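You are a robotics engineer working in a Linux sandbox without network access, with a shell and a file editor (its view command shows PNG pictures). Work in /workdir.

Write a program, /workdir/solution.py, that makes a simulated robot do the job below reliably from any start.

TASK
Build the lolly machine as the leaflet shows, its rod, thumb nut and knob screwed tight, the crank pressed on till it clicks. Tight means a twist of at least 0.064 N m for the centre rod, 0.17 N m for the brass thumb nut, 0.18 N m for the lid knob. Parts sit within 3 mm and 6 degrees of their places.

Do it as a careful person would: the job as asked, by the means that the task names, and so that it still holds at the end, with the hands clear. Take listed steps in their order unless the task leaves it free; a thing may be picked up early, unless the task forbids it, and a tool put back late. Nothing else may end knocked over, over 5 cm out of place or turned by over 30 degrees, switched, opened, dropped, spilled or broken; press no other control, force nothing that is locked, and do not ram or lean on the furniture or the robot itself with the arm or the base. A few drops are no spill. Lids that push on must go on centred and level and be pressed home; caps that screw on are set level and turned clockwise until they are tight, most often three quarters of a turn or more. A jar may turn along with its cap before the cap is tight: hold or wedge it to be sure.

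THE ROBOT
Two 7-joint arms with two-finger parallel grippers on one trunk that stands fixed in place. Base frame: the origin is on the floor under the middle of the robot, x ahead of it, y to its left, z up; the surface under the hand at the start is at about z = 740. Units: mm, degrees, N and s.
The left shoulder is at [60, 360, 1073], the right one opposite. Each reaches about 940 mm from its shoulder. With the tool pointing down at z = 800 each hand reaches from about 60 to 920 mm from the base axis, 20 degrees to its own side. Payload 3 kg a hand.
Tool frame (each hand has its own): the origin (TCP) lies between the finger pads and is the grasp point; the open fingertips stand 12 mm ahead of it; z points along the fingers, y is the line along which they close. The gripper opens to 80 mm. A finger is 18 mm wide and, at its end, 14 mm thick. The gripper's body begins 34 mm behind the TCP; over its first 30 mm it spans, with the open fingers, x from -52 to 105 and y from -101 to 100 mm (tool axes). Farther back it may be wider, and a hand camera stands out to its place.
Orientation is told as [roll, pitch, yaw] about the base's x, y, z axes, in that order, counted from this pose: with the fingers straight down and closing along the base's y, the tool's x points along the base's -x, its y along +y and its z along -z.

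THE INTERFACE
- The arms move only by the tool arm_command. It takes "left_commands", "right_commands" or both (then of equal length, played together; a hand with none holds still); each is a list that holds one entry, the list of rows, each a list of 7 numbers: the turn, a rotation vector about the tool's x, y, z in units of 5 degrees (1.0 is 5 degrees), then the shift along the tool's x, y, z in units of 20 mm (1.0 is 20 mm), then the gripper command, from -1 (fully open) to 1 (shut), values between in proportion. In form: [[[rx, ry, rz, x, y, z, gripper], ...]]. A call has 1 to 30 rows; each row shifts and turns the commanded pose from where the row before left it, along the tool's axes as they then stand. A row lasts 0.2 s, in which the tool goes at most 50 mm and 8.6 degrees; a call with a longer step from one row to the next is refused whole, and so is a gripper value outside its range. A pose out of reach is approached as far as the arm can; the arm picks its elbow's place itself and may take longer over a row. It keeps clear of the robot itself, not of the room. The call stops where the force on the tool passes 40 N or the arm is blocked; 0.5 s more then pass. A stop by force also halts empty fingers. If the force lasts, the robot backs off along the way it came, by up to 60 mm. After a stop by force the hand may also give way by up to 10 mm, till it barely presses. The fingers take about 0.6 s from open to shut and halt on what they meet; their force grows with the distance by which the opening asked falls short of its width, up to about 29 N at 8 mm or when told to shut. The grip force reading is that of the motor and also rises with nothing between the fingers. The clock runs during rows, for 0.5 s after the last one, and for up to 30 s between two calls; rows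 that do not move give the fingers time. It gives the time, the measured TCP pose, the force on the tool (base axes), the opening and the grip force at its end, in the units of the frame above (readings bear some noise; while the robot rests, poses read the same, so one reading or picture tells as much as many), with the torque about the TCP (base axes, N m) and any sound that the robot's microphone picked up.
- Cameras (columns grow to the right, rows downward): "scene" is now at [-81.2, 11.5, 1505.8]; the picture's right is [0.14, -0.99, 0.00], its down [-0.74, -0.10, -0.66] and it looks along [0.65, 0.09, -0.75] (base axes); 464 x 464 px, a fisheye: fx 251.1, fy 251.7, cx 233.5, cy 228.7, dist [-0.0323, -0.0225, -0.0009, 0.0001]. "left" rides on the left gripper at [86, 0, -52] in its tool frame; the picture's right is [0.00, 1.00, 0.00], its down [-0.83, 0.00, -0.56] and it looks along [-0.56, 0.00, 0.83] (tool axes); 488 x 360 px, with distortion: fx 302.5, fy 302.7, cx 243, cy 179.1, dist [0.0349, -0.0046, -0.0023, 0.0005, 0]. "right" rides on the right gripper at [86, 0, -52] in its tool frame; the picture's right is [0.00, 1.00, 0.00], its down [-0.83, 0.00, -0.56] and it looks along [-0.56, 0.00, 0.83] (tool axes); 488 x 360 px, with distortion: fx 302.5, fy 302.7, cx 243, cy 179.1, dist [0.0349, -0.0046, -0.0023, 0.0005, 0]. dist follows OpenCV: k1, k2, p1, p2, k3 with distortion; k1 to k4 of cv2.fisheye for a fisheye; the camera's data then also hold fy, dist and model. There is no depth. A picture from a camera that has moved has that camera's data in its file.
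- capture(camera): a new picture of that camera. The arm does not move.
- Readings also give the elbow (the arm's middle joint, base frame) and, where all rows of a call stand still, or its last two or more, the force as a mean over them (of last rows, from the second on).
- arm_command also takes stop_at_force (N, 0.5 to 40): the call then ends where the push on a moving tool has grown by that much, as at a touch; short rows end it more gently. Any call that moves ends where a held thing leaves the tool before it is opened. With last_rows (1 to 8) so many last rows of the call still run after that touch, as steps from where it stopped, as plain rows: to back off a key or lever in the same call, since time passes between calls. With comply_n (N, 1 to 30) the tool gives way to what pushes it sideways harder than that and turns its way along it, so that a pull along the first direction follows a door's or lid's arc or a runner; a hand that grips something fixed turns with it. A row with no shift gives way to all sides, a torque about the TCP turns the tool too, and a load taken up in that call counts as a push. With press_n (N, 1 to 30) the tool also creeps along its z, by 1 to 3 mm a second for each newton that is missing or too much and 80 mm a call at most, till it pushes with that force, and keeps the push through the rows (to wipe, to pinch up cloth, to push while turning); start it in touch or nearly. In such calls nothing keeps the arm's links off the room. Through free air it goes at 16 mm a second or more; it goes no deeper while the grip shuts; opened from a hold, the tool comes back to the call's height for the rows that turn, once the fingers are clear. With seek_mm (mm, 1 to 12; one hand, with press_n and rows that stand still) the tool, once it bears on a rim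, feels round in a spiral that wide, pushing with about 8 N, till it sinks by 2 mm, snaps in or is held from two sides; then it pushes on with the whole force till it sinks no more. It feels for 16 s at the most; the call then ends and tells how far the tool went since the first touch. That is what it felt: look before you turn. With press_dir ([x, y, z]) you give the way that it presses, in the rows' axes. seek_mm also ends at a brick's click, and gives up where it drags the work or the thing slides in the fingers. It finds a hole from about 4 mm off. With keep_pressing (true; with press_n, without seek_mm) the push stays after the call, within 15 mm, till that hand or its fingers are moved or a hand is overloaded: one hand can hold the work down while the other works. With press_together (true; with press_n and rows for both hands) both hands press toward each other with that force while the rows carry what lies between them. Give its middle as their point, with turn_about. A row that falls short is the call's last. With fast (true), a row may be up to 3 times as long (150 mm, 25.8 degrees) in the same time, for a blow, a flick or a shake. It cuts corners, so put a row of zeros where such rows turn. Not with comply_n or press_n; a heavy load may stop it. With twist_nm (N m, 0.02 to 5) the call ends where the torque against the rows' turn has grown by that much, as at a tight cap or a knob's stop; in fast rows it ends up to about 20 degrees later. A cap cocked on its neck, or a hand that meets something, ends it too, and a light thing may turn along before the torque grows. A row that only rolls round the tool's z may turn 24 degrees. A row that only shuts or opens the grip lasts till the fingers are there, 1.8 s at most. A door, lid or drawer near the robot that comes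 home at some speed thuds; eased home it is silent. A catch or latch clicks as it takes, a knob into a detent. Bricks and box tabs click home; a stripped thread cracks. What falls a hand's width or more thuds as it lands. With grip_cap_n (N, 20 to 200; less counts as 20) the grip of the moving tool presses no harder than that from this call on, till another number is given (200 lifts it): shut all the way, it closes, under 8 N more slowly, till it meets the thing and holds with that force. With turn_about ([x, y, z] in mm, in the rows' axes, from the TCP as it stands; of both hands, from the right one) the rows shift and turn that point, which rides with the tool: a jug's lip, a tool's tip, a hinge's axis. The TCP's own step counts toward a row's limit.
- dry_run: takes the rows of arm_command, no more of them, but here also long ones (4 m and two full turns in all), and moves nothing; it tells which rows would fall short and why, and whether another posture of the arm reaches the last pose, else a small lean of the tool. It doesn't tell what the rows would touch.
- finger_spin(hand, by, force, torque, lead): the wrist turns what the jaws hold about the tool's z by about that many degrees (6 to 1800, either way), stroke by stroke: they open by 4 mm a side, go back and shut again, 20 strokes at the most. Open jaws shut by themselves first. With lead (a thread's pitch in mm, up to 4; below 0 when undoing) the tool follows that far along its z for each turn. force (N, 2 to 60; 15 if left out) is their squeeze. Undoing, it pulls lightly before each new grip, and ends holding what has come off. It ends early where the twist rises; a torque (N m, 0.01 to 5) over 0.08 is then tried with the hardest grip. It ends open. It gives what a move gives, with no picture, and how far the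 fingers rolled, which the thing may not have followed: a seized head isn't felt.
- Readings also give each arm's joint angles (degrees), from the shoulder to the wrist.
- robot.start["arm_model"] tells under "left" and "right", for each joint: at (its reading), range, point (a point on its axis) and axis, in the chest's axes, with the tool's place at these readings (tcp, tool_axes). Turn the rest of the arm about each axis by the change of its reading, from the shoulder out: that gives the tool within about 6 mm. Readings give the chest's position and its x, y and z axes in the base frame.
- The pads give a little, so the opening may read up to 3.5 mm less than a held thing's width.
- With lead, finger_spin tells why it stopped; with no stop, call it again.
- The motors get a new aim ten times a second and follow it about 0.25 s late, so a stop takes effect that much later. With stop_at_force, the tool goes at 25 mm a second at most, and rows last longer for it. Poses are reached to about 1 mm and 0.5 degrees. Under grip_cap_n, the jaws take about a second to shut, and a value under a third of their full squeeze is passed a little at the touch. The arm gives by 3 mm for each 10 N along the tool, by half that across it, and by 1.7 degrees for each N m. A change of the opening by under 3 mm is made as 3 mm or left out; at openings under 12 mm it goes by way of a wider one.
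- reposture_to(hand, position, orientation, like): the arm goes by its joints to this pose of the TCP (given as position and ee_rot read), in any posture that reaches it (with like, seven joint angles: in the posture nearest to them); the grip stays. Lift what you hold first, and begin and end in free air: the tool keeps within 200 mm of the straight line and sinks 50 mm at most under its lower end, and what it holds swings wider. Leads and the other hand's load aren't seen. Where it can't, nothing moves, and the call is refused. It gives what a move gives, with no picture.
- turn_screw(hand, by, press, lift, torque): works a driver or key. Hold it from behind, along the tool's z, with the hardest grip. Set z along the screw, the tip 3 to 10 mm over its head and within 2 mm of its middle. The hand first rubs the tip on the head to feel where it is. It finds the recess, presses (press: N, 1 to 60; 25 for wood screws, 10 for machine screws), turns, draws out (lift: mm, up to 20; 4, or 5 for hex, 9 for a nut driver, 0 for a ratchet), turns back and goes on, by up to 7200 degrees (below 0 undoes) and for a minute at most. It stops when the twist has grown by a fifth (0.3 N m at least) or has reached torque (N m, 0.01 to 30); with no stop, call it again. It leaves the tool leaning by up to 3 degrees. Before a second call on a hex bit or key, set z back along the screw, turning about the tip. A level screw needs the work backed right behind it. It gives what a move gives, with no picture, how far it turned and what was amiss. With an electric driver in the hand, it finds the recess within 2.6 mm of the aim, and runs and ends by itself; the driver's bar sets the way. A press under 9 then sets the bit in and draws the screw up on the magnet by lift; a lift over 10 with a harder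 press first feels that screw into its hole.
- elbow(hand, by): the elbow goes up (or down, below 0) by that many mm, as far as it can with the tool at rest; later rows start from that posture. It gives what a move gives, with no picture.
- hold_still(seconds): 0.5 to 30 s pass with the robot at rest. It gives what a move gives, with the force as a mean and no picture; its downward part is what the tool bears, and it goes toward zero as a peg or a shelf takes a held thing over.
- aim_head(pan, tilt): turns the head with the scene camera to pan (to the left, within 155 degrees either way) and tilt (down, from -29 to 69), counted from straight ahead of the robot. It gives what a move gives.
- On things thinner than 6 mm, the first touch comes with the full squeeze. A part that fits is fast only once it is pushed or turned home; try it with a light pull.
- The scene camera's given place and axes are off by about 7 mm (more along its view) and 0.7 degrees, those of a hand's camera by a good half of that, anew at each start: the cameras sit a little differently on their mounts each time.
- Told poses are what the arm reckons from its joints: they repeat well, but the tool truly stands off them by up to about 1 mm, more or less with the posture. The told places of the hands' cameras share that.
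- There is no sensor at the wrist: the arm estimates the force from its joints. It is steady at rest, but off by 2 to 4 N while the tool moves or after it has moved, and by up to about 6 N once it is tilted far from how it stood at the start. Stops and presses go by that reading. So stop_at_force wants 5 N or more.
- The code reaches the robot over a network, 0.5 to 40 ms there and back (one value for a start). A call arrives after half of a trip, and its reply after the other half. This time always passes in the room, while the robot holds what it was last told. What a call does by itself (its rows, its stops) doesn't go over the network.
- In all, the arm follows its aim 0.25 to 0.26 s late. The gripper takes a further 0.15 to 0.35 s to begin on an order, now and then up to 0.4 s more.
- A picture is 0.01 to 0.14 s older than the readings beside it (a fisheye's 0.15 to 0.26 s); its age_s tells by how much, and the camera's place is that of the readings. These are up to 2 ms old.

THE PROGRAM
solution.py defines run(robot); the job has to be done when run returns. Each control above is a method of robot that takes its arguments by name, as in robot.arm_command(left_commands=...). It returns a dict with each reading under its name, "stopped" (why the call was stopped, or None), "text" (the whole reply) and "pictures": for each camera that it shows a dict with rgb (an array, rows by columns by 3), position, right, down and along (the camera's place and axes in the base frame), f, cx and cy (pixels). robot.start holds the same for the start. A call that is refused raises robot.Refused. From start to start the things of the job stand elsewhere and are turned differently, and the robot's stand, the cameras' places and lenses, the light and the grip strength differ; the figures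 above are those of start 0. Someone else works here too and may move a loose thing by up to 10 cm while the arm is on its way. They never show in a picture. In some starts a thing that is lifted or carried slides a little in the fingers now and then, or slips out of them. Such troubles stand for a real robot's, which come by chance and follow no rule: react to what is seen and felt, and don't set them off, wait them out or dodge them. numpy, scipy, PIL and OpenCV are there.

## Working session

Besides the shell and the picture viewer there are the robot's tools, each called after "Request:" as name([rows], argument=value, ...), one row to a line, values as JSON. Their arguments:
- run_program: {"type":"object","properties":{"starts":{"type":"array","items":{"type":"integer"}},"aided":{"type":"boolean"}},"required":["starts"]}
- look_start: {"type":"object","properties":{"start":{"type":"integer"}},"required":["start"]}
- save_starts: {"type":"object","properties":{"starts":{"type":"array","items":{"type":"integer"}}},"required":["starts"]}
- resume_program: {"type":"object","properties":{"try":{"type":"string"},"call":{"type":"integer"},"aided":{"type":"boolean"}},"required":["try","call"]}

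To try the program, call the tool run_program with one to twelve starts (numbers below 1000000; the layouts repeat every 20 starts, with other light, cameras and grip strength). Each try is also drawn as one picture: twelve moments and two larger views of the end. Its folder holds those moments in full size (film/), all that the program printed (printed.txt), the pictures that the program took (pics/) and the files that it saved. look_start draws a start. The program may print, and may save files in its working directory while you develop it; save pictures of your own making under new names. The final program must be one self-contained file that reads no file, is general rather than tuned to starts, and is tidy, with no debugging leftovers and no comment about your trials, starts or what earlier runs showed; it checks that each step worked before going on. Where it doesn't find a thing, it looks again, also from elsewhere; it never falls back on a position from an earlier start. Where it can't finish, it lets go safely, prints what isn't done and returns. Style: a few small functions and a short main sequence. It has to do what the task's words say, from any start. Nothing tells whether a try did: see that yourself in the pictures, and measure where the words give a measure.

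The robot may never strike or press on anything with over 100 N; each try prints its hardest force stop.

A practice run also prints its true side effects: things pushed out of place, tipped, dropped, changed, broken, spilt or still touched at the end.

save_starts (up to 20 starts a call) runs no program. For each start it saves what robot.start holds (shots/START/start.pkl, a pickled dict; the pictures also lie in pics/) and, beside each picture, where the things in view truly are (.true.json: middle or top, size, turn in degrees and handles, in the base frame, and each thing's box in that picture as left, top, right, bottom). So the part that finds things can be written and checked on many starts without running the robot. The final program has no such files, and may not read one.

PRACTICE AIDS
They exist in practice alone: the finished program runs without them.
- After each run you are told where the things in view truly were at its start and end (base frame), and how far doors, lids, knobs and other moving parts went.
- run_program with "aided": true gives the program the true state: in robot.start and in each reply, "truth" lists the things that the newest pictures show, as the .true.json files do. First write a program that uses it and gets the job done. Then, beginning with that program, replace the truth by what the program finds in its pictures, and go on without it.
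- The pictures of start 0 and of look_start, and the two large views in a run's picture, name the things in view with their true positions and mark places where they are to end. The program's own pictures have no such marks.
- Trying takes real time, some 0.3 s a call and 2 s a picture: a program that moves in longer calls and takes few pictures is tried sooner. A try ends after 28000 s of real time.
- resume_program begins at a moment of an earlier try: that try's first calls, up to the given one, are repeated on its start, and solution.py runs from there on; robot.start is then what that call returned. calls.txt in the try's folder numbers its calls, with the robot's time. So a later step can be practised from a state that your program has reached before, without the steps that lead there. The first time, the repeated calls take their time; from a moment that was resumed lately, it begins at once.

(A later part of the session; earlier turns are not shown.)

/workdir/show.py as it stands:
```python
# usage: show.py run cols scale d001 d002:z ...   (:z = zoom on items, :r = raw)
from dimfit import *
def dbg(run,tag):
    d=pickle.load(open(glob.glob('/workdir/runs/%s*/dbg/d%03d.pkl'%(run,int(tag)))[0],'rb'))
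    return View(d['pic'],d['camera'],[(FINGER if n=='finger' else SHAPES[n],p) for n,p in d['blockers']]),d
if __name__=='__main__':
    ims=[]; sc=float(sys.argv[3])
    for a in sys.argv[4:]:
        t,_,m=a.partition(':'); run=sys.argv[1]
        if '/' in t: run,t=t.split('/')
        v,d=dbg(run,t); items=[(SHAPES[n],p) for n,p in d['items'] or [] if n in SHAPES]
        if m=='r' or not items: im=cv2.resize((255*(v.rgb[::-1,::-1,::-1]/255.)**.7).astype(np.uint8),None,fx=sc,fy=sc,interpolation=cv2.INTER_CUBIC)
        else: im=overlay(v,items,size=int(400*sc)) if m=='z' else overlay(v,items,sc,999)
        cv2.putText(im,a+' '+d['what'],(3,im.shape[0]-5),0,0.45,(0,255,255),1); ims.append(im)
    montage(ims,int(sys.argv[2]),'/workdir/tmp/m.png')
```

Request:
run_program(starts=[120,121,122,123,124,125,126,127], aided=true)

```text
start 120: the program ran to its end; ended at 3344 s after 2274 calls; force stops 0; side effects: none; picture: runs/039_start120/film.png
truly, at the start (base frame, mm): lolly machine body middle [476.0, 20.0, 798.0], turned -58.0 degrees; catch dish middle [497.0, 468.0, 749.0], turned -68.0 degrees; chute plate middle [622.0, 211.0, 752.0], turned 173.0 degrees; coin mechanism middle [475.0, 291.0, 771.0], turned -92.0 degrees; feed bowl middle [622.0, 395.0, 757.0], turned -34.0 degrees; portion rotor middle [748.0, -17.0, 750.0], turned 176.0 degrees; rotor guard middle [701.0, 242.0, 749.0], turned 65.0 degrees; globe seat middle [387.0, -187.0, 748.0], turned 73.0 degrees; clear globe middle [507.0, -395.0, 790.0], turned 104.0 degrees; globe top plate middle [617.0, -169.0, 749.0], turned -135.0 degrees; domed lid middle [372.0, -322.0, 756.0], turned 22.0 degrees; crank handle middle [641.0, -6.0, 748.0], turned 41.0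 degrees; centre rod middle [480.0, 205.0, 838.0], turned -92.0 degrees; brass thumb nut middle [664.0, -86.0, 747.0], turned 147.0 degrees; lid knob middle [543.0, -134.0, 751.0], turned 8.0 degrees; timber parts holder middle [483.0, 300.0, 757.0], turned -92.0 degrees
truly, at the end (base frame, mm): chute plate middle [623.0, 213.0, 752.0], turned 172.0 degrees; feed bowl middle [620.0, 164.0, 757.0], turned -66.0 degrees; rotor guard middle [663.0, 158.0, 767.0], turned 58.0 degrees; domed lid middle [526.0, -347.0, 756.0], turned -41.0 degrees; brass thumb nut middle [444.0, -239.0, 747.0], turned -75.0 degrees; lid knob middle [450.0, -398.0, 751.0], turned 22.0 degrees

start 121: the program crashed; ended at 615 s after 379 calls; force stops 0; side effects: none; picture: runs/039_start121/film.png
truly, at the start (base frame, mm): lolly machine body middle [601.0, -7.0, 798.0], turned -88.0 degrees; catch dish middle [432.0, 166.0, 749.0], turned -12.0 degrees; chute plate middle [513.0, 469.0, 752.0], turned -124.0 degrees; coin mechanism middle [496.0, 248.0, 771.0], turned -90.0 degrees; feed bowl middle [680.0, 503.0, 757.0], turned -4.0 degrees; portion rotor middle [640.0, 181.0, 750.0], turned -3.0 degrees; rotor guard middle [732.0, 221.0, 749.0], turned -27.0 degrees; globe seat middle [645.0, -444.0, 748.0], turned 151.0 degrees; clear globe middle [492.0, -156.0, 790.0], turned -135.0 degrees; globe top plate middle [820.0, -109.0, 749.0], turned 73.0 degrees; domed lid middle [743.0, 20.0, 756.0], turned -93.0 degrees; crank handle middle [432.0, 391.0, 748.0], turned -43.0 degrees; centre rod middle [504.0, 163.0, 838.0], turned -90.0 degrees; brass thumb nut middle [620.0, -285.0, 747.0], turned -82.0 degrees; lid knob middle [667.0, -132.0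, 751.0], turned 133.0 degrees; timber parts holder middle [504.0, 258.0, 757.0], turned -90.0 degrees
truly, at the end (base frame, mm): lolly machine body middle [537.0, 67.0, 814.0], turned -37.0 degrees; catch dish middle [432.0, 166.0, 749.0], turned -12.0 degrees; chute plate middle [513.0, 469.0, 752.0], turned -124.0 degrees; coin mechanism middle [488.0, 271.0, 771.0], turned -92.0 degrees; feed bowl middle [680.0, 503.0, 757.0], turned -4.0 degrees; portion rotor middle [640.0, 181.0, 750.0], turned -3.0 degrees; rotor guard middle [732.0, 221.0, 749.0], turned -27.0 degrees; globe seat middle [645.0, -444.0, 748.0], turned 151.0 degrees; clear globe middle [492.0, -156.0, 790.0], turned -135.0 degrees; globe top plate middle [820.0, -109.0, 749.0], turned 73.0 degrees; domed lid middle [743.0, 20.0, 756.0], turned -93.0 degrees; crank handle middle [432.0, 391.0, 748.0], turned -43.0 degrees; centre rod middle [493.0, 186.0, 838.0], turned -92.0 degrees
Traceback (most recent call last):
  File "solution.py", line 1611, in take_stock
    view_machine(bench, 'body')
    ~~~~~~~~~~~~^^^^^^^^^^^^^^^
  File "solution.py", line 1522, in view_machine
    bench.places['body'] = measure_machine(bench, view.behind((SHAPES[name], bench.places['body'] @ seat)) if name in SEATS else view)
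                           ~~~~~~~~~~~~~~~^^^^^^^^^^^^^^^^^^^^^^^^^^^^^^^^^^^^^^^^^^^^^^^^^^^^^^^^^^^^^^^^^^^^^^^^^^^^^^^^^^^^^^^^^^^^
  File "solution.py", line 1367, in measure_machine
    raise Trouble('the machine is not where it was')
<run_path>.Trouble: the machine is not where it was

During handling of the above exception, another exception occurred:

Traceback (most recent call last):
  File "solution.py", line 1629, in persist
    if not (attempt and take_stock(bench, name)):
                        ~~~~~~~~~~^^^^^^^^^^^^^
  File "solution.py", line 1613, in take_stock
    search(bench, 'body', bench.places['body'][:3, 3], [upright('body')])
    ~~~~~~^^^^^^^^^^^^^^^^^^^^^^^^^^^^^^^^^^^^^^^^^^^^^^^^^^^^^^^^^^^^^^^
  File "solution.py", line 1051, in search
    raise Trouble(f'the {name} is nowhere to be seen')
<run_path>.Trouble: the body is nowhere to be seen

During handling of the above exception, another exception occurred:

Traceback (most recent call last):
  File "solution.py", line 1723, in run
    if not STATE: persist(bench,place_body,'body')
                  ~~~~~~~^^^^^^^^^^^^^^^^^^^^^^^^^
  File "solution.py", line 1633, in persist
    debug('TROUBLE', str(trouble), None, None, getattr(trouble, 'pose', np.eye(4))[:3, 3])
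    ~~~~~^^^^^^^^^^^^^^^^^^^^^^^^^^^^^^^^^^^^^^^^^^^^^^^^^^^^^^^^^^^^^^^^^^^^^^^^^^^^^^^^^
  File "solution.py", line 1655, in debug
    if DEV['troubles']>6: raise Stuck('dev limit')
                          ^^^^^^^^^^^^^^^^^^^^^^^^
<run_path>.Stuck: dev limit

start 122: the program ran to its end; ended at 2071 s after 1428 calls; force stops 0; side effects: none; picture: runs/039_start122/film.png
truly, at the start (base frame, mm): lolly machine body middle [647.0, -18.0, 798.0], turned -94.0 degrees; catch dish middle [795.0, -144.0, 749.0], turned -37.0 degrees; chute plate middle [447.0, -15.0, 752.0], turned -41.0 degrees; coin mechanism middle [496.0, 169.0, 771.0], turned -89.0 degrees; feed bowl middle [712.0, 156.0, 757.0], turned -131.0 degrees; portion rotor middle [670.0, 299.0, 750.0], turned -35.0 degrees; rotor guard middle [425.0, 176.0, 749.0], turned 2.0 degrees; globe seat middle [589.0, -395.0, 748.0], turned 45.0 degrees; clear globe middle [784.0, -305.0, 790.0], turned -35.0 degrees; globe top plate middle [721.0, -442.0, 749.0], turned 49.0 degrees; domed lid middle [668.0, -139.0, 756.0], turned 87.0 degrees; crank handle middle [602.0, 342.0, 748.0], turned 103.0 degrees; centre rod middle [506.0, 84.0, 838.0], turned -89.0 degrees; lid knob middle [569.0, -163.0, 751.0], turned -50.0 degrees; timber parts holder middle [505.0, 179.0, 757.0], turned -89.0 degrees; lolly machine leaflet middle [983.0, 115.0, 873.0], turned -77.0 degrees
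truly, at the end (base frame, mm):

start 123: the program ran to its end; ended at 1218 s after 757 calls; force stops 0; side effects: none; picture: runs/039_start123/film.png
truly, at the start (base frame, mm): lolly machine body middle [754.0, -83.0, 798.0], turned 53.0 degrees; catch dish middle [326.0, 78.0, 749.0], turned -36.0 degrees; chute plate middle [490.0, 416.0, 752.0], turned -93.0 degrees; coin mechanism middle [368.0, 252.0, 771.0], turned -88.0 degrees; feed bowl middle [585.0, 419.0, 757.0], turned 179.0 degrees; portion rotor middle [524.0, 301.0, 750.0], turned 138.0 degrees; rotor guard middle [524.0, 149.0, 749.0], turned -86.0 degrees; globe seat middle [599.0, -164.0, 748.0], turned -81.0 degrees; clear globe middle [534.0, -349.0, 790.0], turned -178.0 degrees; globe top plate middle [693.0, -323.0, 749.0], turned -88.0 degrees; domed lid middle [391.0, -96.0, 756.0], turned -2.0 degrees; crank handle middle [589.0, 136.0, 748.0], turned -105.0 degrees; centre rod middle [380.0, 168.0, 838.0], turned -88.0 degrees; brass thumb nut middle [560.0, 10.0, 747.0], turned 148.0 degrees; lid knob middle [601.0, 74.0, 751.0], turned -29.0 degrees; timber parts holder middle [376.0, 263.0, 757.0], turned -88.0 degrees
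truly, at the end (base frame, mm): lolly machine body middle [677.0, -41.0, 798.0], turned -135.0 degrees; catch dish middle [635.0, 0.0, 757.0], turned 101.0 degrees; coin mechanism middle [446.0, 185.0, 751.0], turned -124.0 degrees; feed bowl middle [586.0, 419.0, 757.0], turned 178.0 degrees; portion rotor middle [524.0, 301.0, 750.0], turned 138.0 degrees; rotor guard middle [524.0, 149.0, 749.0], turned -86.0 degrees; globe seat middle [599.0, -164.0, 748.0], turned -81.0 degrees; globe top plate middle [693.0, -323.0, 749.0], turned -88.0 degrees; centre rod middle [682.0, 76.0, 746.0], turned -57.0 degrees; brass thumb nut middle [560.0, 10.0, 747.0], turned 148.0 degrees; lid knob middle [601.0, 74.0, 751.0], turned -29.0 degrees; lolly machine leaflet middle [785.0, 345.0, 873.0], turned -97.0 degrees; timber parts holder middle [376.0, 260.0, 757.0], turned -88.0 degrees

start 124: the program ran to its end; ended at 2317 s after 1645 calls; force stops 1, the hardest at 83 N; side effects: none; picture: runs/039_start124/film.png
truly, at the start (base frame, mm): lolly machine body middle [701.0, -252.0, 798.0], turned -101.0 degrees; catch dish middle [706.0, -11.0, 749.0], turned 85.0 degrees; chute plate middle [578.0, 168.0, 752.0], turned -159.0 degrees; coin mechanism middle [461.0, 114.0, 771.0], turned -90.0 degrees; feed bowl middle [689.0, 105.0, 757.0], turned 52.0 degrees; portion rotor middle [695.0, -96.0, 750.0], turned -165.0 degrees; rotor guard middle [814.0, 123.0, 749.0], turned 86.0 degrees; globe seat middle [446.0, -280.0, 748.0], turned -50.0 degrees; clear globe middle [584.0, -509.0, 790.0], turned -80.0 degrees; globe top plate middle [498.0, -143.0, 749.0], turned 154.0 degrees; domed lid middle [818.0, -403.0, 756.0], turned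 -84.0 degrees; crank handle middle [575.0, -70.0, 748.0], turned 54.0 degrees; centre rod middle [469.0, 29.0, 838.0], turned -90.0 degrees; lid knob middle [591.0, -344.0, 751.0], turned 6.0 degrees; timber parts holder middle [469.0, 124.0, 757.0], turned -90.0 degrees
truly, at the end (base frame, mm):

start 125: the program ran to its end; ended at 3507 s after 2113 calls; force stops 0; side effects: none; picture: runs/039_start125/film.png
truly, at the start (base frame, mm): lolly machine body middle [599.0, -26.0, 798.0], turned -43.0 degrees; catch dish middle [549.0, -174.0, 749.0], turned -84.0 degrees; chute plate middle [443.0, 9.0, 752.0], turned 88.0 degrees; coin mechanism middle [418.0, 185.0, 771.0], turned -97.0 degrees; feed bowl middle [587.0, 370.0, 757.0], turned 168.0 degrees; portion rotor middle [742.0, 255.0, 750.0], turned -21.0 degrees; rotor guard middle [555.0, 207.0, 749.0], turned -109.0 degrees; globe seat middle [415.0, -95.0, 748.0], turned -53.0 degrees; clear globe middle [554.0, -363.0, 790.0], turned 8.0 degrees; globe top plate middle [465.0, -213.0, 749.0], turned 136.0 degrees; domed lid middle [763.0, -192.0, 756.0], turned -47.0 degrees; crank handle middle [639.0, 129.0, 748.0], turned -147.0 degrees; centre rod middle [416.0, 99.0, 838.0], turned -97.0 degrees; brass thumb nut middle [622.0, -207.0, 747.0], turned -12.0 degrees; lid knob middle [676.0, -229.0, 751.0], turned 36.0 degrees; timber parts holder middle [428.0, 194.0, 757.0], turned -97.0 degrees
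truly, at the end (base frame, mm): lolly machine body middle [632.0, -48.0, 798.0], turned -44.0 degrees; chute plate middle [628.0, 152.0, 751.0], turned 22.0 degrees; coin mechanism middle [576.0, 267.0, 754.0], turned -33.0 degrees; feed bowl middle [587.0, 370.0, 757.0], turned 168.0 degrees; portion rotor middle [742.0, 255.0, 750.0], turned -21.0 degrees; rotor guard middle [555.0, 207.0, 749.0], turned -109.0 degrees; clear globe middle [554.0, -363.0, 790.0], turned 8.0 degrees; crank handle middle [725.0, 125.0, 748.0], turned -144.0 degrees; lolly machine leaflet middle [903.0, 213.0, 873.0], turned -88.0 degrees; timber parts holder middle [428.0, 194.0, 757.0], turned -97.0 degrees

start 126: the program ran to its end; ended at 1270 s after 796 calls; force stops 0; side effects: none; picture: runs/039_start126/film.png
truly, at the start (base frame, mm): lolly machine body middle [661.0, -79.0, 798.0], turned -99.0 degrees; catch dish middle [389.0, -102.0, 749.0], turned 44.0 degrees; chute plate middle [322.0, -3.0, 752.0], turned 23.0 degrees; coin mechanism middle [357.0, 221.0, 771.0], turned -86.0 degrees; feed bowl middle [483.0, 158.0, 757.0], turned -63.0 degrees; portion rotor middle [602.0, 157.0, 750.0], turned -152.0 degrees; rotor guard middle [472.0, -18.0, 749.0], turned 29.0 degrees; globe seat middle [500.0, -124.0, 748.0], turned -180.0 degrees; clear globe middle [538.0, -422.0, 790.0], turned 121.0 degrees; globe top plate middle [508.0, -235.0, 749.0], turned -171.0 degrees; domed lid middle [613.0, -223.0, 756.0], turned -2.0 degrees; centre rod middle [371.0, 136.0, 838.0], turned -86.0 degrees; lid knob middle [306.0, -293.0, 751.0], turned 174.0 degrees; lolly machine leaflet middle [826.0, 314.0, 873.0], turned -78.0 degrees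; timber parts holder middle [365.0, 231.0, 757.0], turned -86.0 degrees
truly, at the end (base frame, mm):

start 127: the program ran to its end; ended at 1392 s after 874 calls; force stops 0; side effects: none; picture: runs/039_start127/film.png
truly, at the start (base frame, mm): lolly machine body middle [506.0, -50.0, 798.0], turned -102.0 degrees; catch dish middle [302.0, 265.0, 749.0], turned -53.0 degrees; chute plate middle [343.0, 47.0, 752.0], turned 37.0 degrees; coin mechanism middle [399.0, 230.0, 771.0], turned -99.0 degrees; feed bowl middle [321.0, -50.0, 757.0], turned -129.0 degrees; portion rotor middle [550.0, -234.0, 750.0], turned -1.0 degrees; rotor guard middle [503.0, 179.0, 749.0], turned -91.0 degrees; globe seat middle [396.0, -206.0, 748.0], turned 26.0 degrees; clear globe middle [586.0, -435.0, 790.0], turned -48.0 degrees; globe top plate middle [427.0, -308.0, 749.0], turned 153.0 degrees; domed lid middle [278.0, -168.0, 756.0], turned -7.0 degrees; crank handle middle [574.0, 108.0, 748.0], turned 89.0 degrees; centre rod middle [394.0, 145.0, 838.0], turned -99.0 degrees; lolly machine leaflet middle [845.0, 113.0, 873.0], turned -97.0 degrees; timber parts holder middle [409.0, 239.0, 757.0], turned -99.0 degrees
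truly, at the end (base frame, mm): lolly machine body middle [532.0, -83.0, 798.0], turned -30.0 degrees; catch dish middle [600.0, 325.0, 749.0], turned 112.0 degrees; chute plate middle [474.0, 21.0, 752.0], turned 52.0 degrees; coin mechanism middle [458.0, 226.0, 757.0], turned -55.0 degrees; feed bowl middle [318.0, -56.0, 757.0], turned -129.0 degrees; rotor guard middle [567.0, 141.0, 748.0], turned -139.0 degrees; globe seat middle [396.0, -206.0, 748.0], turned 26.0 degrees; domed lid middle [278.0, -168.0, 756.0], turned -7.0 degrees; crank handle middle [574.0, 108.0, 748.0], turned 88.0 degrees; centre rod middle [326.0, -17.0, 746.0], turned 62.0 degrees; brass thumb nut middle [475.0, 78.0, 747.0], turned -17.0 degrees; timber parts holder middle [407.0, 241.0, 757.0], turned -99.0 degrees
```

```bash
cd /workdir; for s in 120 121 122 123; do ./ev 039_start$s "DROP|RESULT" 140 | grep -v "slipped out"; done
```

```text
== 039_start120
[96 149s]    > arm_command heard: thud
[97 149s] DROP bowl [595.01 169.76 119.35]
[98 149s] NOW bowl [620.0, 164.0, 757.0] -66.0 0 @ 98
[118 174s] RESULT ok bowl
[140 201s] DROP rotor [748.5  -16.96  37.  ]
[141 201s] NOW rotor [744.0, -14.0, 750.0] 177.0 0 @ 141
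[165 244s] RESULT ok rotor
[187 274s] DROP guard [664.99 165.95  69.74]
[188 274s] NOW guard [663.0, 158.0, 767.0] 58.0 65 @ 188
[303 438s] TROUBLE the guard is nowhere to be seen  [0. 0. 0.]
[304 438s] NOW guard [663.0, 158.0, 767.0] 58.0 65 @ 276
[422 613s] TROUBLE the guard is nowhere to be seen  [0. 0. 0.]
[423 613s] NOW guard [663.0, 158.0, 767.0] 58.0 65 @ 395
[541 788s] TROUBLE the guard is nowhere to be seen  [0. 0. 0.]
[542 788s] NOW guard [663.0, 158.0, 767.0] 58.0 65 @ 514
[660 962s] TROUBLE the guard is nowhere to be seen  [0. 0. 0.]
[661 962s] NOW guard [663.0, 158.0, 767.0] 58.0 65 @ 633
[779 1135s] TROUBLE the guard is nowhere to be seen  [0. 0. 0.]
[780 1135s] NOW guard [663.0, 158.0, 767.0] 58.0 65 @ 752
[898 1309s] TROUBLE the guard is nowhere to be seen  [0. 0. 0.]
[899 1309s] NOW guard [663.0, 158.0, 767.0] 58.0 65 @ 871
[899 1309s] RESULT FAILED guard dev limit
[923 1338s] DROP seat [431.4  -78.41  49.44]
[924 1338s] NOW seat [446.0, -87.0, 748.0] 0.0 0 @ 924
[944 1363s] RESULT ok seat
[964 1392s] DROP globe [ 589.5  -230.18   44.14]
[965 1392s] NOW globe [656.0, -28.0, 797.0] 157.0 133 @ 965
[1103 1604s] TROUBLE the globe is nowhere to be seen  [0. 0. 0.]
[1104 1604s] NOW globe [692.0, -31.0, 789.0] 160.0 116 @ 1104
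[1193 1746s]    > arm_command left hand out of reach, approached as far as the arm can: row 8 (row 8: the arm would meet the other arm; shor
[1194 1747s]    > arm_command left hand out of reach, approached as far as the arm can: row 2 (row 2: the arm would meet the other arm; shor
[1250 1836s] TROUBLE the globe is nowhere to be seen  [0. 0. 0.]
[1251 1836s] NOW globe [692.0, -31.0, 789.0] 160.0 116 @ 1251
[1391 2055s] TROUBLE the globe is nowhere to be seen  [0. 0. 0.]
[1392 2055s] NOW globe [692.0, -31.0, 789.0] 160.0 116 @ 1392
[1532 2270s] TROUBLE the globe is nowhere to be seen  [0. 0. 0.]
[1533 2270s] NOW globe [692.0, -31.0, 789.0] 160.0 116 @ 1533
[1673 2486s] TROUBLE the globe is nowhere to be seen  [0. 0. 0.]
[1674 2486s] NOW globe [692.0, -31.0, 789.0] 160.0 116 @ 1674
[1814 2701s] TROUBLE the globe is nowhere to be seen  [0. 0. 0.]
[1815 2701s] NOW globe [692.0, -31.0, 789.0] 160.0 116 @ 1815
[1815 2701s] RESULT FAILED globe dev limit
[1817 2702s] not ready plate  True -10.08 [0. 0. 1.]
[1839 2728s] DROP plate [601.35 -74.23  60.32]
[1840 2728s] NOW plate [597.0, -61.0, 749.0] -83.0 0 @ 1840
[1862 2760s] RESULT ok plate
[1885 2794s] DROP nut [622.46 -21.27  94.33]
[1886 2794s] NOW nut [492.0, -134.0, 751.0] -135.0 90 @ 1886
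[1908 2828s] not ready nut  False -99 [ 0.    1.   -0.01] left -1.15 20.54 [0.   0.71 0.71]
[1929 2854s] load nut d386 [-0.2   0.03 -2.19  0.42  0.1  -0.35] 0.07 0.47 21.4 SLID
[1945 2877s] RESULT ok nut
[1964 2897s] DROP lid [ 420.63 -253.38   43.37]
[1965 2897s] NOW lid [416.0, -253.0, 764.0] 50.0 13 @ 1965
[1986 2928s] not ready lid  False -99 [0.13 0.07 0.99] right 28.55 45.06 [0. 0. 1.]
[2004 2956s] load lid d400 [-1.75  0.25  3.47 -1.65 -4.18 -0.54] 0.33 0.73 67.3 SLID
[2025 2980s] RESULT ok lid
[2025 2980s] not ready knob  True -16.24 [0. 0. 1.] left 7.47 31.85 [0. 0. 1.]
[2043 3006s] load knob d407 [  3.58   0.09   4.33  -0.49 -16.56  -0.81] 0.12 0.61 26.1 SLID
[2046 3010s] NOW knob [461.0, -147.0, 751.0] 127.0 177 @ 2046
[2067 3041s] not ready knob  False -99 [-0.    0.02 -1.  ] left 7.98 36.89 [-0.  1.  0.]
[2075 3057s] TROUBLE the knob is not where it was  [0. 0. 0.]
[2076 3057s] NOW knob [461.0, -147.0, 750.0] 127.0 180 @ 2076
[2096 3085s] not ready knob  False -99 [ 0.    0.02 -1.  ] left 8.54 36.69 [0. 1. 0.]
[2112 3107s] load knob d422 [-0.27  0.05  1.3   0.17  0.3   0.04] 0.01 0.09 26.8 SLID
[2115 3110s] NOW knob [414.0, -178.0, 750.0] 97.0 180 @ 2115
[2151 3165s]    > arm_command heard: thud
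[2152 3166s] DROP knob [515.49 -13.9  146.83]
[2153 3166s] NOW knob [736.0, -389.0, 753.0] 78.0 86 @ 2153
[2236 3288s] not ready knob  False -99 [0. 1. 0.] right 15.47 30.89 [0. 0. 1.]
[2252 3308s] load knob d452 [ 1.09  0.14  0.19  0.17 -0.4   0.24] 0.52 0.81 25.9 SLID
[2273 3338s] RESULT ok knob
[2273 3338s] TRUTH knob [ 269.43 -379.16   11.  ] yaw 67.12 tilt 0 [ 0. 21.] @ 2273
== 039_start121
[72 135s] TROUBLE the body is not where it was  [0. 0. 0.]
[73 135s] NOW body [595.0, 63.0, 798.0] -89.0 0 @ 73
[115 212s] load body d014 [-0.97  0.37 -0.06 -2.87 -4.92 -1.14] 0.18 0.51 5.5 SLID
[116 213s] TROUBLE the right hand was held up: out of reach  [0. 0. 0.]
[118 216s] TROUBLE the right hand was held up: out of reach  [0. 0. 0.]
[123 218s] load body d015 [-0.43 -0.   -0.74  2.28 -0.18  5.78] 0.24 0.59 5.3 SLID
[152 276s] load body d020 [-1.03  0.35  0.12 -2.37 -4.99 -0.65] 0.23 0.49 5.5 SLID
[153 277s] TROUBLE the right hand was held up: out of reach  [0. 0. 0.]
[155 280s] TROUBLE the right hand was held up: out of reach  [0. 0. 0.]
[160 283s] load body d021 [-0.31 -0.05 -0.93  2.02  0.    5.51] 0.2 0.58 5.3 SLID
[189 342s] load body d026 [-1.06  0.37 -0.14 -2.73 -4.72 -0.81] 0.23 0.5 5.5 SLID
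[197 353s] TROUBLE the machine is not where it was  [0. 0. 0.]
[378 614s] TROUBLE the body is nowhere to be seen  [0. 0. 0.]
[379 614s] NOW body [537.0, 67.0, 814.0] -37.0 19 @ 379
== 039_start122
[97 140s]    > arm_command heard: thud
[98 141s] DROP bowl [703.56  11.85 167.51]
[99 141s] NOW bowl [702.0, 104.0, 756.0] 42.0 180 @ 99
[119 164s] not ready bowl  False -99 [ 0.  0. -1.] left 39.69 39.39 [0.   0.97 0.26]
[157 213s] not ready bowl  False -99 [0. 1. 0.] left 0.83 26.06 [0.   0.21 0.98]
[194 260s] RESULT ok bowl
[214 282s] DROP rotor [676.5  285.96  43.64]
[215 282s] NOW rotor [679.0, 284.0, 750.0] -49.0 0 @ 215
[235 308s] RESULT ok rotor
[253 337s]    > arm_command heard: thud
[254 338s] DROP guard [510.4  140.15 213.71]
[255 338s] NOW guard [607.0, 93.0, 754.0] -30.0 140 @ 255
[277 379s] not ready guard  False -99 [ 0.  0. -1.] left 10.91 25.53 [0.   0.97 0.26]
[319 442s] RESULT ok guard
[335 464s] load seat d053 [ 0.14 -0.5  -0.05  3.45 -0.22  0.38] 0.46 0.76 2.2 SLID
[339 469s] DROP seat [ 611.25 -356.57   46.14]
[340 469s] NOW seat [626.0, -355.0, 748.0] 75.0 0 @ 340
[360 493s] RESULT ok seat
[379 516s]    > arm_command heard: thud
[380 516s] DROP globe [ 755.57 -144.09  134.88]
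[381 516s] NOW globe [763.0, -173.0, 789.0] 3.0 72 @ 381
[491 687s] TROUBLE the globe is nowhere to be seen  [0. 0. 0.]
[492 687s] NOW globe [754.0, -180.0, 789.0] 9.0 77 @ 492
[604 861s] TROUBLE the globe is nowhere to be seen  [0. 0. 0.]
[605 861s] NOW globe [754.0, -180.0, 789.0] 9.0 77 @ 605
[717 1034s] TROUBLE the globe is nowhere to be seen  [0. 0. 0.]
[718 1034s] NOW globe [754.0, -180.0, 789.0] 9.0 77 @ 718
[830 1207s] TROUBLE the globe is nowhere to be seen  [0. 0. 0.]
[831 1207s] NOW globe [754.0, -180.0, 789.0] 9.0 77 @ 831
[943 1382s] TROUBLE the globe is nowhere to be seen  [0. 0. 0.]
[944 1382s] NOW globe [754.0, -180.0, 789.0] 9.0 77 @ 944
[1048 1539s] TROUBLE the globe is nowhere to be seen  [0. 0. 0.]
[1049 1539s] NOW globe [754.0, -180.0, 789.0] 9.0 77 @ 1049
[1049 1539s] RESULT FAILED globe dev limit
[1069 1558s] load plate d217 [-0.97  0.12  0.99 -0.09 -0.47  0.23] 0.45 0.7 20.5 SLID
[1073 1564s] DROP plate [ 752.04 -293.74   53.02]
[1074 1564s] NOW plate [758.0, -289.0, 749.0] 107.0 0 @ 1074
[1094 1588s] RESULT ok plate
[1113 1612s]    > arm_command heard: thud
[1114 1613s] DROP nut [631.55 -91.19 144.27]
[1115 1613s] NOW nut [572.0, 20.0, 751.0] 80.0 90 @ 1115
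[1136 1649s] not ready nut  False -99 [0. 1. 0.] right -0.98 28.54 [0.   0.71 0.71]
[1173 1701s] RESULT ok nut
[1173 1701s] not ready lid  True -4.87 [0. 0. 1.] left 9.24 29.78 [0.   0.97 0.26]
[1212 1756s] not ready lid  False -99 [ 0.  0. -1.] right 14.89 25.49 [0.   0.97 0.26]
[1254 1818s] not ready lid  False -99 [ 0.  0. -1.] right 14.21 25.49 [0.   0.97 0.26]
[1296 1881s] not ready lid  False -99 [ 0.  0. -1.] right 14.92 25.49 [0.   0.97 0.26]
[1338 1943s] RESULT FAILED lid the lid lies so that no hand can take it
[1359 1971s] load knob d268 [0.45 0.29 0.44 1.08 0.07 0.03] 0.17 0.29 26.1 SLID
[1363 1975s] DROP knob [ 568.08 -161.48   51.12]
[1364 1975s] NOW knob [569.0, -163.0, 751.0] -50.0 0 @ 1323
[1384 2000s] not ready knob  False -99 [ 0.  0. -1.] left 8.95 14.28 [0. 1. 0.]
[1407 2035s] load knob d277 [ 1.9  -0.08 -1.    0.05 -5.99 -0.21] 0.4 0.62 25.7 SLID
[1425 2062s] not ready knob  False -99 [-0.    1.    0.08]
[1425 2062s] RESULT FAILED knob the knob lies so that no hand can take it
[1427 2069s] TRUTH knob [161.14 -87.49  11.  ] yaw 55.33 tilt 0 [ 0. 21.] @ 1323
== 039_start123
[67 117s] NOW body [713.0, -86.0, 798.0] -4.0 0 @ 67
[92 166s] load body d008 [ 0.06  0.09 -0.25 -0.49  0.1   5.27] 0.4 0.65 5.2 SLID
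[116 194s] load dish d012 [-0.86  0.89  0.71 -0.25  0.11  0.02] 0.35 0.63 39.7 SLID
[120 200s] DROP dish [457.92  70.57  43.01]
[121 200s] NOW dish [437.0, 52.0, 749.0] -105.0 0 @ 121
[166 266s] DROP dish [437.96  51.65  35.75]
[167 266s] NOW dish [474.0, 54.0, 749.0] -109.0 0 @ 167
[204 319s] load dish d028 [-1.58 -0.5   1.3   0.04 -0.19  0.15] 0.32 0.63 39.9 SLID
[241 356s] RESULT ok dish
[263 381s] DROP chute [546.48 364.94  63.12]
[264 381s] NOW chute [504.0, 369.0, 752.0] 179.0 167 @ 264
[284 408s] not ready chute  False -99 [ 0.    0.23 -0.97] left -0.56 25.98 [0.   0.97 0.26]
[300 438s] load chute d047 [-2.61 -0.25  1.85 -0.18 -9.43 -0.04] 0.33 0.71 50.0 SLID
[322 473s] not ready chute  False -99 [0. 1. 0.] left 27.23 30.95 [0.   0.28 0.96]
[357 532s] not ready chute  False -99 [ 0.    0.23 -0.97] right 17.48 25.81 [0.   0.97 0.26]
[373 569s] load chute d061 [ 0.26  0.19 -0.21  0.27 -3.55  0.22] 0.39 0.63 50.0 SLID
[396 608s] not ready chute  False -99 [0. 1. 0.] right 15.46 27.16 [0.   0.28 0.96]
[431 668s] RESULT FAILED chute the chute lies so that no hand can take it
[454 705s]    > arm_command heard: thud
[455 706s] DROP coin [404.24 222.8  123.45]
[456 706s] NOW coin [446.0, 185.0, 751.0] -124.0 140 @ 456
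[508 792s] not ready coin  False -99 [ 0.64  0.77 -0.02]
[508 792s] RESULT FAILED coin the coin lies so that no hand can take it
[510 817s] not ready crank  True -5.37 [0.   0.24 0.97] left 14.43 47.67 [0.   0.24 0.97]
[565 901s] load crank d097 [-0.36 -0.04  0.32  1.39  2.99  0.37] 0.37 0.75 39.1 SLID
[569 906s] DROP crank [ 468.77 -166.44   46.68]
[570 906s] NOW crank [479.0, -170.0, 784.0] 71.0 103 @ 567
[590 935s] not ready crank  False -99 [-0.  1. -0.] right 13.62 20.78 [0.   0.24 0.97]
[609 975s] load crank d105 [-0.71 -0.11  1.71 -0.29  1.29 -0.09] 0.44 0.7 14.7 SLID
[652 1046s] DROP crank [572.45 -87.28  57.19]
[653 1046s] NOW crank [448.0, -87.0, 748.0] -46.0 104 @ 653
[673 1071s] RESULT ok crank
[696 1118s] DROP rod [580.69  20.12  47.09]
[697 1118s] NOW rod [682.0, 76.0, 746.0] -57.0 90 @ 697
[754 1213s] not ready rod  False -99 [ 0.    1.   -0.01]
[754 1213s] RESULT FAILED rod the rod lies so that no hand can take it
[756 1216s] TRUTH rod [ -87.27 -105.57    6.  ] yaw 77.91 tilt 90 [-2. 14.] @ 756
```

```bash
cd /workdir && cat > ev <<'EOF'
#!/bin/bash
# events of all starts of a run
for d in /workdir/runs/$1*; do echo "== $(basename $d)"; grep -E "TROUBLE|NOW|FAILED|DONE|not ready|heard: crack|out of reach|Error|passe|blocked${2:+|$2}" $d/log.txt | sed -e 's/ *\[0. 0. 0.\]//' -e 's/ @ [0-9]*$//' -e 's/\.0\b//g' -e 's/  */ /g' -e 's/^\[\([0-9]*\) [0-9]*s\]/\1/' | awk '{k=$0; sub(/^[0-9]+ /,"",k); if (prev ~ /DROP/ && k ~ /slipped/) {prev=k; next}; prev=k; if (!(k in seen)) print; seen[k]=1}' | cut -c1-${3:-150}; done
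EOF
for s in 124 125 126 127; do ./ev 039_start$s "DROP|RESULT" 130; done
```

```text
== 039_start124
114 DROP bowl [719.27 -59.26 74.33]
115 NOW bowl [750, -132, 757] -76 0
137 RESULT ok bowl
157 DROP rotor [ 673.39 -186.07 150.31]
158 NOW rotor [699, -28, 750] -56 180
182 not ready rotor False -99 [ 0. 0. -1.] left 9.8 8.53 [0. 0.97 0.26]
223 RESULT ok rotor
245 DROP guard [ 701.1 -151.1 128.37]
246 NOW guard [691, -149, 749] 96 0
268 not ready guard True -5.52 [0. 0. 1.] right 11.25 19.85 [0. 0. 1.]
306 RESULT ok guard
322 > arm_command stopped in row 1 (left hand): the force on the tool passed its limit at 83 N (the readings are from after the st
328 DROP seat [ 551.35 -261.39 152.44]
329 NOW seat [439, -285, 748] -108 180
353 not ready seat False -99 [ 0. 0. -1.] left 34.14 29.18 [0. 1. 0.]
361 TROUBLE the seat is not where it was
382 not ready seat False -99 [-0. -0.01 -1. ] left 34.84 28.42 [-0. 1. 0.]
419 not ready seat False -99 [0. 1. 0.] left 14.62 34.16 [0. 0.42 0.91]
457 RESULT ok seat
479 DROP globe [ 637.25 -385.55 87.89]
480 NOW globe [669, -504, 798] 77 149
500 RESULT ok globe
520 DROP plate [ 599.17 -208.44 150.69]
521 NOW plate [498, -143, 749] 154 0
687 TROUBLE the plate is nowhere to be seen
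1518 RESULT FAILED plate dev limit
1542 DROP nut [ 501.8 -495.04 37.88]
1543 NOW nut [517, -481, 747] -164 0
1563 RESULT ok nut
1580 DROP lid [ 757.24 -310.01 94.01]
1581 NOW lid [757, -312, 756] -141 0
1601 RESULT ok lid
1621 DROP knob [ 609.03 -329.31 133.98]
1622 NOW knob [591, -344, 751] 6 0
1642 not ready knob False -99 [-0.01 1. 0.09]
1642 RESULT FAILED knob the knob lies so that no hand can take it
== 039_start125
97 DROP dish [ 571.38 -117.49 80.96]
98 NOW dish [493, -120, 749] -136 0
139 DROP dish [ 517.87 -114.83 37.06]
140 NOW dish [508, -103, 749] -132 0
219 RESULT ok dish
239 DROP chute [478.96 3.9 62.2 ]
240 NOW chute [518, -26, 752] 122 167
260 not ready chute False -99 [-0. 0.21 -0.98] left 2.36 16.79 [-0. 0.94 -0.34]
298 not ready chute False -99 [0. 1. 0.] left 11.08 23.21 [0. 0.28 0.96]
353 DROP chute [658.69 212.21 38.95]
354 NOW chute [622, 146, 756] 36 114
465 TROUBLE the chute is nowhere to be seen
935 RESULT FAILED chute dev limit
959 DROP coin [437.12 178.33 120.03]
960 NOW coin [637, 154, 765] 175 159
1021 not ready coin False -99 [0.37 0.81 0.44] left 10.64 23.33 [0. 0.34 0.94]
1029 TROUBLE the coin is not where it was
1084 not ready coin False -99 [0.37 0.81 0.44] left 10.37 23.33 [0. 0.34 0.94]
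1147 not ready coin False -99 [-0.31 0.85 -0.42] left 4.65 10.56 [0. 0.34 0.94]
1210 not ready coin False -99 [-0.31 0.86 -0.4 ] left 6.54 9.91 [0. 0.34 0.94]
1228 > arm_command left hand out of reach, approached as far as the arm can: row 20 (row 20: joint 1, 2 at its end (1 is at the sh
1229 > arm_command left hand out of reach, approached as far as the arm can: row 1 (row 1: joint 1, 2 at its end (1 is at the shou
1232 TROUBLE the left hand was held up: out of reach
1295 not ready coin False -99 [ 0. 0.79 -0.62] left 8.68 15.16 [0. 0.53 0.85]
1333 not ready coin False -99 [-0.12 0.75 0.65] left -1.66 51.56 [0. 0.34 0.94]
1371 not ready coin False -99 [0.12 0.74 0.66] left 27.63 37.93 [0. 0.34 0.94]
1408 not ready coin False -99 [-0.12 0.75 0.65] left 29.94 39.86 [0. 0.34 0.94]
1445 RESULT FAILED coin the coin lies so that no hand can take it
1447 not ready crank True -11 [0. 0.24 0.97]
1457 TROUBLE the crank is not where it was
1458 NOW crank [725, 125, 748] -144 104
1478 > arm_command left hand out of reach, approached as far as the arm can: row 19 (row 19: joint 2, 7 at its end (1 is at the sh
1478 not ready crank False -99 [-0.16 0.16 0.98] left 11.79 46.65 [0. 0.24 0.97]
1479 > arm_command left hand out of reach, approached as far as the arm can: row 12 (row 12: joint 2, 7 at its end (1 is at the sh
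1481 > arm_command left hand out of reach, approached as far as the arm can: row 17 (row 17: joint 1 at its end (1 is at the shoul
1482 > arm_command left hand out of reach, approached as far as the arm can: row 1 (row 1: joint 1 at its end (1 is at the shoulde
1483 > arm_command left hand out of reach, approached as far as the arm can: row 1 (row 1: joint 1 at its end (1 is at the shoulde
1520 > arm_command left hand out of reach, approached as far as the arm can: row 19 (row 19: joint 2, 7 at its end (1 is at the sh
1520 not ready crank False -99 [0.17 0.02 0.98]
1520 RESULT FAILED crank the crank lies so that no hand can take it
1523 > arm_command left hand out of reach, approached as far as the arm can: row 16 (row 16: the arm would meet the robot's body; 
1583 DROP rod [552.55 44.58 36.84]
1584 NOW rod [557, 42, 832] 146 1
1661 DROP rod [609.38 3.23 150.4 ]
1662 NOW rod [614, -2, 840] 29 7
1767 > arm_command left hand out of reach, approached as far as the arm can: row 3 (row 3: joint 1 at its end (1 is at the shoulde
1808 TROUBLE the rod is nowhere to be seen
2004 TROUBLE the rod is not where it was
2110 not ready rod False -99 [0. 1. 0.03]
2110 RESULT FAILED rod the rod lies so that no hand can take it
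== 039_start126
93 DROP bowl [482.68 155.91 19.88]
94 NOW bowl [488, 164, 757] -65 0
115 RESULT ok bowl
130 TROUBLE the rotor slipped out of the fingers [594.12 153.52 787.81]
131 NOW rotor [600, 158, 750] -147 0
153 RESULT ok rotor
175 DROP guard [472.16 -17.25 104.1 ]
176 NOW guard [480, -22, 749] 23 0
196 RESULT ok guard
216 DROP seat [ 598.14 -108.79 151.88]
217 NOW seat [513, -188, 753] -167 171
237 not ready seat False -99 [-0.02 0.14 -0.99] right 3.37 16.17 [0. 0.97 0.26]
279 RESULT ok seat
286 TROUBLE the globe is not where it was
287 NOW globe [491, -474, 790] 121 0
327 DROP globe [ 500.1 -461.36 37.39]
328 NOW globe [544, -406, 790] 137 63
348 not ready globe False -99 [0. 0.93 0.38] right 46.69 57.04 [0. 0. 1.]
382 RESULT ok globe
402 DROP plate [ 514. -229.77 63.73]
403 NOW plate [519, -225, 749] -168 0
423 RESULT ok plate
443 DROP nut [535.66 -20.5 96.11]
444 NOW nut [514, 28, 751] 103 90
466 not ready nut False -99 [0. 1. 0.] left 9.77 42.17 [0. 0.71 0.71]
507 RESULT ok nut
528 DROP lid [ 626.28 -116.53 149.81]
529 NOW lid [614, -223, 756] -2 0
574 not ready lid False -99 [ 0. 0. -1.] right 10.74 23.37 [0. 0.97 0.26]
615 not ready lid False -99 [ 0. 0. -1.] right 15.95 25.14 [0. 0.97 0.26]
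656 not ready lid False -99 [ 0. 0. -1.] right 18.77 25.14 [0. 0.97 0.26]
698 not ready lid False -99 [ 0. 0. -1.] right 14.02 25.14 [0. 0.97 0.26]
740 RESULT FAILED lid the lid lies so that no hand can take it
744 TROUBLE the left hand finds no clear way
788 TROUBLE the right hand finds no clear way
789 TROUBLE the body is nowhere to be seen
790 NOW body [607, -66, 798] -150 0
793 RESULT FAILED knob dev limit
== 039_start127
116 DROP dish [301.11 264.4 35.8 ]
117 NOW dish [295, 250, 749] -50 0
158 DROP dish [328.02 209.26 141.38]
159 NOW dish [309, 175, 749] -23 180
180 not ready dish False -99 [ 0. 0.01 -1. ] right 22.03 19.16 [0. 1. 0.]
219 not ready dish False -99 [0. 0.96 0.28] left 34.21 44.23 [0. 0. 1.]
256 not ready dish True -99 [0. 0. 1.] left 61.02 61.26 [0. 0. 1.]
327 RESULT FAILED dish the dish lies so that no hand can take it
345 TROUBLE the chute slipped out of the fingers [336.32 56.97 760.33]
346 NOW chute [342, 49, 752] 32 16
387 DROP chute [373.03 32.34 39.13]
388 NOW chute [388, -4, 751] 52 90
409 not ready chute False -99 [0. 1. 0.] right 1.73 20.59 [0. 0.47 0.88]
468 DROP chute [545.67 -19.79 148.33]
469 NOW chute [471, 26, 752] 56 167
489 not ready chute False -99 [ 0. 0.23 -0.97]
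489 RESULT FAILED chute the chute lies so that no hand can take it
508 DROP coin [464.77 191.62 143.24]
509 NOW coin [458, 226, 757] -55 8
560 not ready coin False -99 [-0.08 -0.99 -0.11]
560 RESULT FAILED coin the coin lies so that no hand can take it
571 TROUBLE something is in the way of the crank
572 NOW crank [574, 108, 748] 88 104
624 not ready crank True -4 [0. 0.24 0.97] left 25 52.64 [0. 0.24 0.97]
658 not ready crank True -4 [0. 0.24 0.97] left 17.01 44.37 [0. 0.24 0.97]
709 not ready crank True -4 [0. 0.24 0.97] right 11.97 39.38 [0. 0.24 0.97]
741 not ready crank True -4 [0. 0.24 0.97] left 2 52.64 [0. 0.24 0.97]
775 not ready crank True -4 [0. 0.24 0.97] left 2 44.37 [0. 0.24 0.97]
787 RESULT FAILED crank dev limit
811 DROP rod [465.03 68.21 62.16]
812 NOW rod [353, 33, 746] -118 90
871 not ready rod False -99 [0. 1. 0.]
871 RESULT FAILED rod the rod lies so that no hand can take it
```

```bash
cd /workdir && ./lr 039_start124 306 326 330; ./lr 039_start121 60 125 260; ./lr 039_start121 185 200 200
```

```text
[306 429s] closer guard d045 0.78 0.77 [0. 0. 1.] [ 475.32 -400.1   748.3 ]
[306 429s] closer guard d046 0.78 0.77 [0. 0. 1.] [ 475.32 -400.1   748.3 ]
[306 429s] closer guard d047 0.78 0.77 [0. 0. 1.] [ 475.32 -400.1   748.3 ]
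[306 429s] RESULT ok guard
[306 429s] TRUTH guard [212.06 -43.54   9.  ] yaw -53.5 tilt 0 [ 0. 17.] @ 306
[306 429s] plan seat  left 45.94 44.24 0
[312 446s] measure seat d048 [-1.69 -0.96  0.05  0.    0.   -0.  ] 0.69 0.69
[316 450s] measure seat d049 [-0.06  0.07  0.07  0.    0.   -0.  ] 0.66 0.57
[322 456s]    > arm_command stopped in row 1 (left hand): the force on the tool passed its limit at 83 N (the readings are from after the stop); the commanded pose is now the measured one
[322 456s] gripped seat  2.2 3 [-0.6 -0.4 -0.8]
[324 456s] load seat d050 [ 0.68 -0.28 -0.34  3.15 -1.14 -1.32] 0.47 0.72 2.0 SLID
[64 89s] closer globe d002 0.62 0.61 [0. 0. 1.] [ 490.93 -156.94  790.75]
[64 89s] closer globe d003 0.62 0.61 [0. 0. 1.] [ 490.93 -156.94  790.75]
[64 89s] closer globe d004 0.62 0.61 [0. 0. 1.] [ 490.93 -156.94  790.75]
[65 91s] SURVEY OFF crank [ 0.58 -1.24 -0.02 -0.   -0.9  -3.62]
[65 91s] SURVEY OFF holder [ 0.68  3.22  0.01  0.    0.   -2.03]
[65 91s] SURVEY OFF leaflet [ 3.9  -0.39  0.01  0.    0.   -0.62]
[65 91s] site   [627.46  -6.92] -88.15 [530.  60.] -60.0 25.0
[72 135s] measure body d005 [-4.63 -0.74  0.    0.    0.    4.21] 0.1 0.1
[72 135s] TROUBLE the body is not where it was  [0. 0. 0.]
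[73 135s] NOW body [595.0, 63.0, 798.0] -89.0 0 @ 73
[77 140s] machine  d006 [0.48 0.39 0.06] 0.07
[81 143s] search body d007 1.24
[97 167s] closer body d008 0.56 0.75 [0. 0. 1.] [593.84  61.94 798.38]
[97 167s] closer body d009 0.56 0.75 [0. 0. 1.] [593.84  61.94 798.38]
[97 167s] closer body d010 0.56 0.75 [0. 0. 1.] [593.84  61.94 798.38]
[97 167s] site   [620.58  62.63] -88.53 [545.  75.] -45.0 25.0
[101 197s] measure body d011 [-1.33  1.19 -0.01  0.    0.   -0.3 ] 0.57 0.57
[105 202s] measure body d012 [-0.   -0.02 -0.11  0.    0.    0.05] 0.51 0.45
[108 205s] gripped body  5.3 6 [ 1.5 -0.8  0.4]
[110 206s] load body d013 [-0.03  0.27  0.05 -0.03 -0.17  0.08] 0.5 0.5 5.3 
[115 212s] load body d014 [-0.97  0.37 -0.06 -2.87 -4.92 -1.14] 0.18 0.51 5.5 SLID
[116 213s] TROUBLE the right hand was held up: out of reach  [0. 0. 0.]
[118 216s] TROUBLE the right hand was held up: out of reach  [0. 0. 0.]
[123 218s] load body d015 [-0.43 -0.   -0.74  2.28 -0.18  5.78] 0.24 0.59 5.3 SLID
[125 221s] set down body  [-0.7   0.75  0.26  0.19 -0.06 -0.04] [ 2.5 -0.2  0.3]
[189 342s] load body d026 [-1.06  0.37 -0.14 -2.73 -4.72 -0.81] 0.23 0.5 5.5 SLID
[191 345s]    > arm_command stopped in row 4 (right hand): TOUCH
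[191 345s] set down body  [ 1.89  4.39 18.97  1.08 -0.13 -0.21] [ 1.  -3.4 -5.4]
[197 353s] machine  d027 [-0.23 -0.16 -0.59] 0.13
[197 353s] TROUBLE the machine is not where it was  [0. 0. 0.]
```

```bash
cd /workdir && grep -h -A1 "gripped seat" runs/03[3-9]*/log.txt | grep -v '^--' | paste - - | sed -e 's/  */ /g' | cut -c1-170; grep -h "passed its limit" runs/0[23]*/log.txt | cut -c1-120; grep -h -B3 "gripped seat" runs/03[3-9]*/log.txt | grep TOUCH | wc -l; python3 show.py 039_start124 2 1.4 49:z 50:z
```

```text
[484 748s] gripped seat 2.4 3 [-0.5 0.7 -1.7]	[490 760s] refit 0.65 0.52 [ 2.35 0.19 -2.99 -2.14 0.41 -1.58]
[494 774s] gripped seat 1.9 3 [-0.3 1. 0.7]	[499 780s] refit 0.47 0.42 [ 0.81 0.27 2.74 -2.19 -4.09 1. ]
[703 1047s] gripped seat 1.8 3 [0.4 1.2 1.3]	[704 1048s] > arm_command stops so far: 1, the hardest at 61 N
[451 728s] gripped seat 1.9 3 [2.9 0.4 0.5]	[453 728s] load seat d072 [-0.37 0.11 0.04 1.69 0.04 2.41] 0.35 0.4 1.9 
[480 767s] gripped seat 2.2 3 [ 0. 0.6 -0.6]	[482 768s] load seat d076 [ 0.03 -0.06 0.41 6.33 -7.41 10.33] 0.2 0.35 2.2 SLID
[437 693s] gripped seat 1.9 3 [-1.5 -2.2 0.7]	[439 693s] load seat d067 [-0.32 0.08 -0. -0.01 0.1 1.89] 0.53 0.55 1.9 
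[489 731s] gripped seat 2.2 3 [1.1 2.3 2.4]	[491 732s] load seat d078 [-0.36 -0.41 -0. 0.43 0.06 2.26] 0.67 0.71 2.2 
[534 818s] gripped seat 1.8 3 [-4.6 0.9 0.7]	[536 819s] load seat d092 [ 0.1 -0.16 -0.01 -0.02 -0.01 -0.6 ] 0.49 0.51 1.8 
[518 812s] gripped seat 2.2 3 [-2.7 0.8 1.7]	[520 812s] load seat d085 [ 0.13 -1.03 0.01 0.48 -0.06 -0.71] 0.53 0.52 2.2 
[917 1331s] gripped seat 1.9 3 [-0.7 1.7 0.9]	[919 1331s] load seat d183 [-0.19 -0.08 0. 0.34 0.03 1.05] 0.61 0.66 1.8 
[333 463s] gripped seat 2.2 3 [0.2 1.1 2. ]	[335 464s] load seat d053 [ 0.14 -0.5 -0.05 3.45 -0.22 0.38] 0.46 0.76 2.2 SLID
[322 456s] gripped seat 2.2 3 [-0.6 -0.4 -0.8]	[324 456s] load seat d050 [ 0.68 -0.28 -0.34 3.15 -1.14 -1.32] 0.47 0.72 2.0 SLID
[396 568s] gripped seat 67.0 67.74 [ 0.1 -0.3 -1.4]	[398 569s] load seat d065 [ 0.09 0.09 0.47 -0.47 -0.48 0.08] 0.25 0.6 67.0 SLID
[434 624s] gripped seat 66.5 67.74 [-1.6 0.5 -1.2]	[436 625s] load seat d072 [ 0.29 0.53 0. 0. 0.1 -0.37] 0.38 0.53 66.5 
[210 307s] gripped seat 2.0 3 [ 0.3 0.2 -1.5]	[212 308s] load seat d032 [ 0.35 -0.44 0.01 0.71 -0.13 -2.03] 0.7 0.78 2.0 
[254 367s] gripped seat 66.2 67.74 [1.1 0.2 1.1]	[256 367s] load seat d040 [-0.24 0.22 -0.61 0.03 1.8 0.18] 0.21 0.38 66.2 SLID
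[101 124s]    > arm_command stops so far: 1, the hardest at 51 N | stopped in row 3 (left hand): the force on the tool p
[375 448s]    > arm_command stops so far: 1, the hardest at 40 N | stopped in row 3 (right hand): the force on the tool 
[349 619s]    > arm_command stopped in row 10 (left hand): the force on the tool passed its limit at 40 N (the readings 
[349 619s] TROUBLE the left hand was held up: stopped in row 10 (left hand): the force on the tool passed its limit at 4
[322 456s]    > arm_command stopped in row 1 (left hand): the force on the tool passed its limit at 83 N (the readings a
0
```

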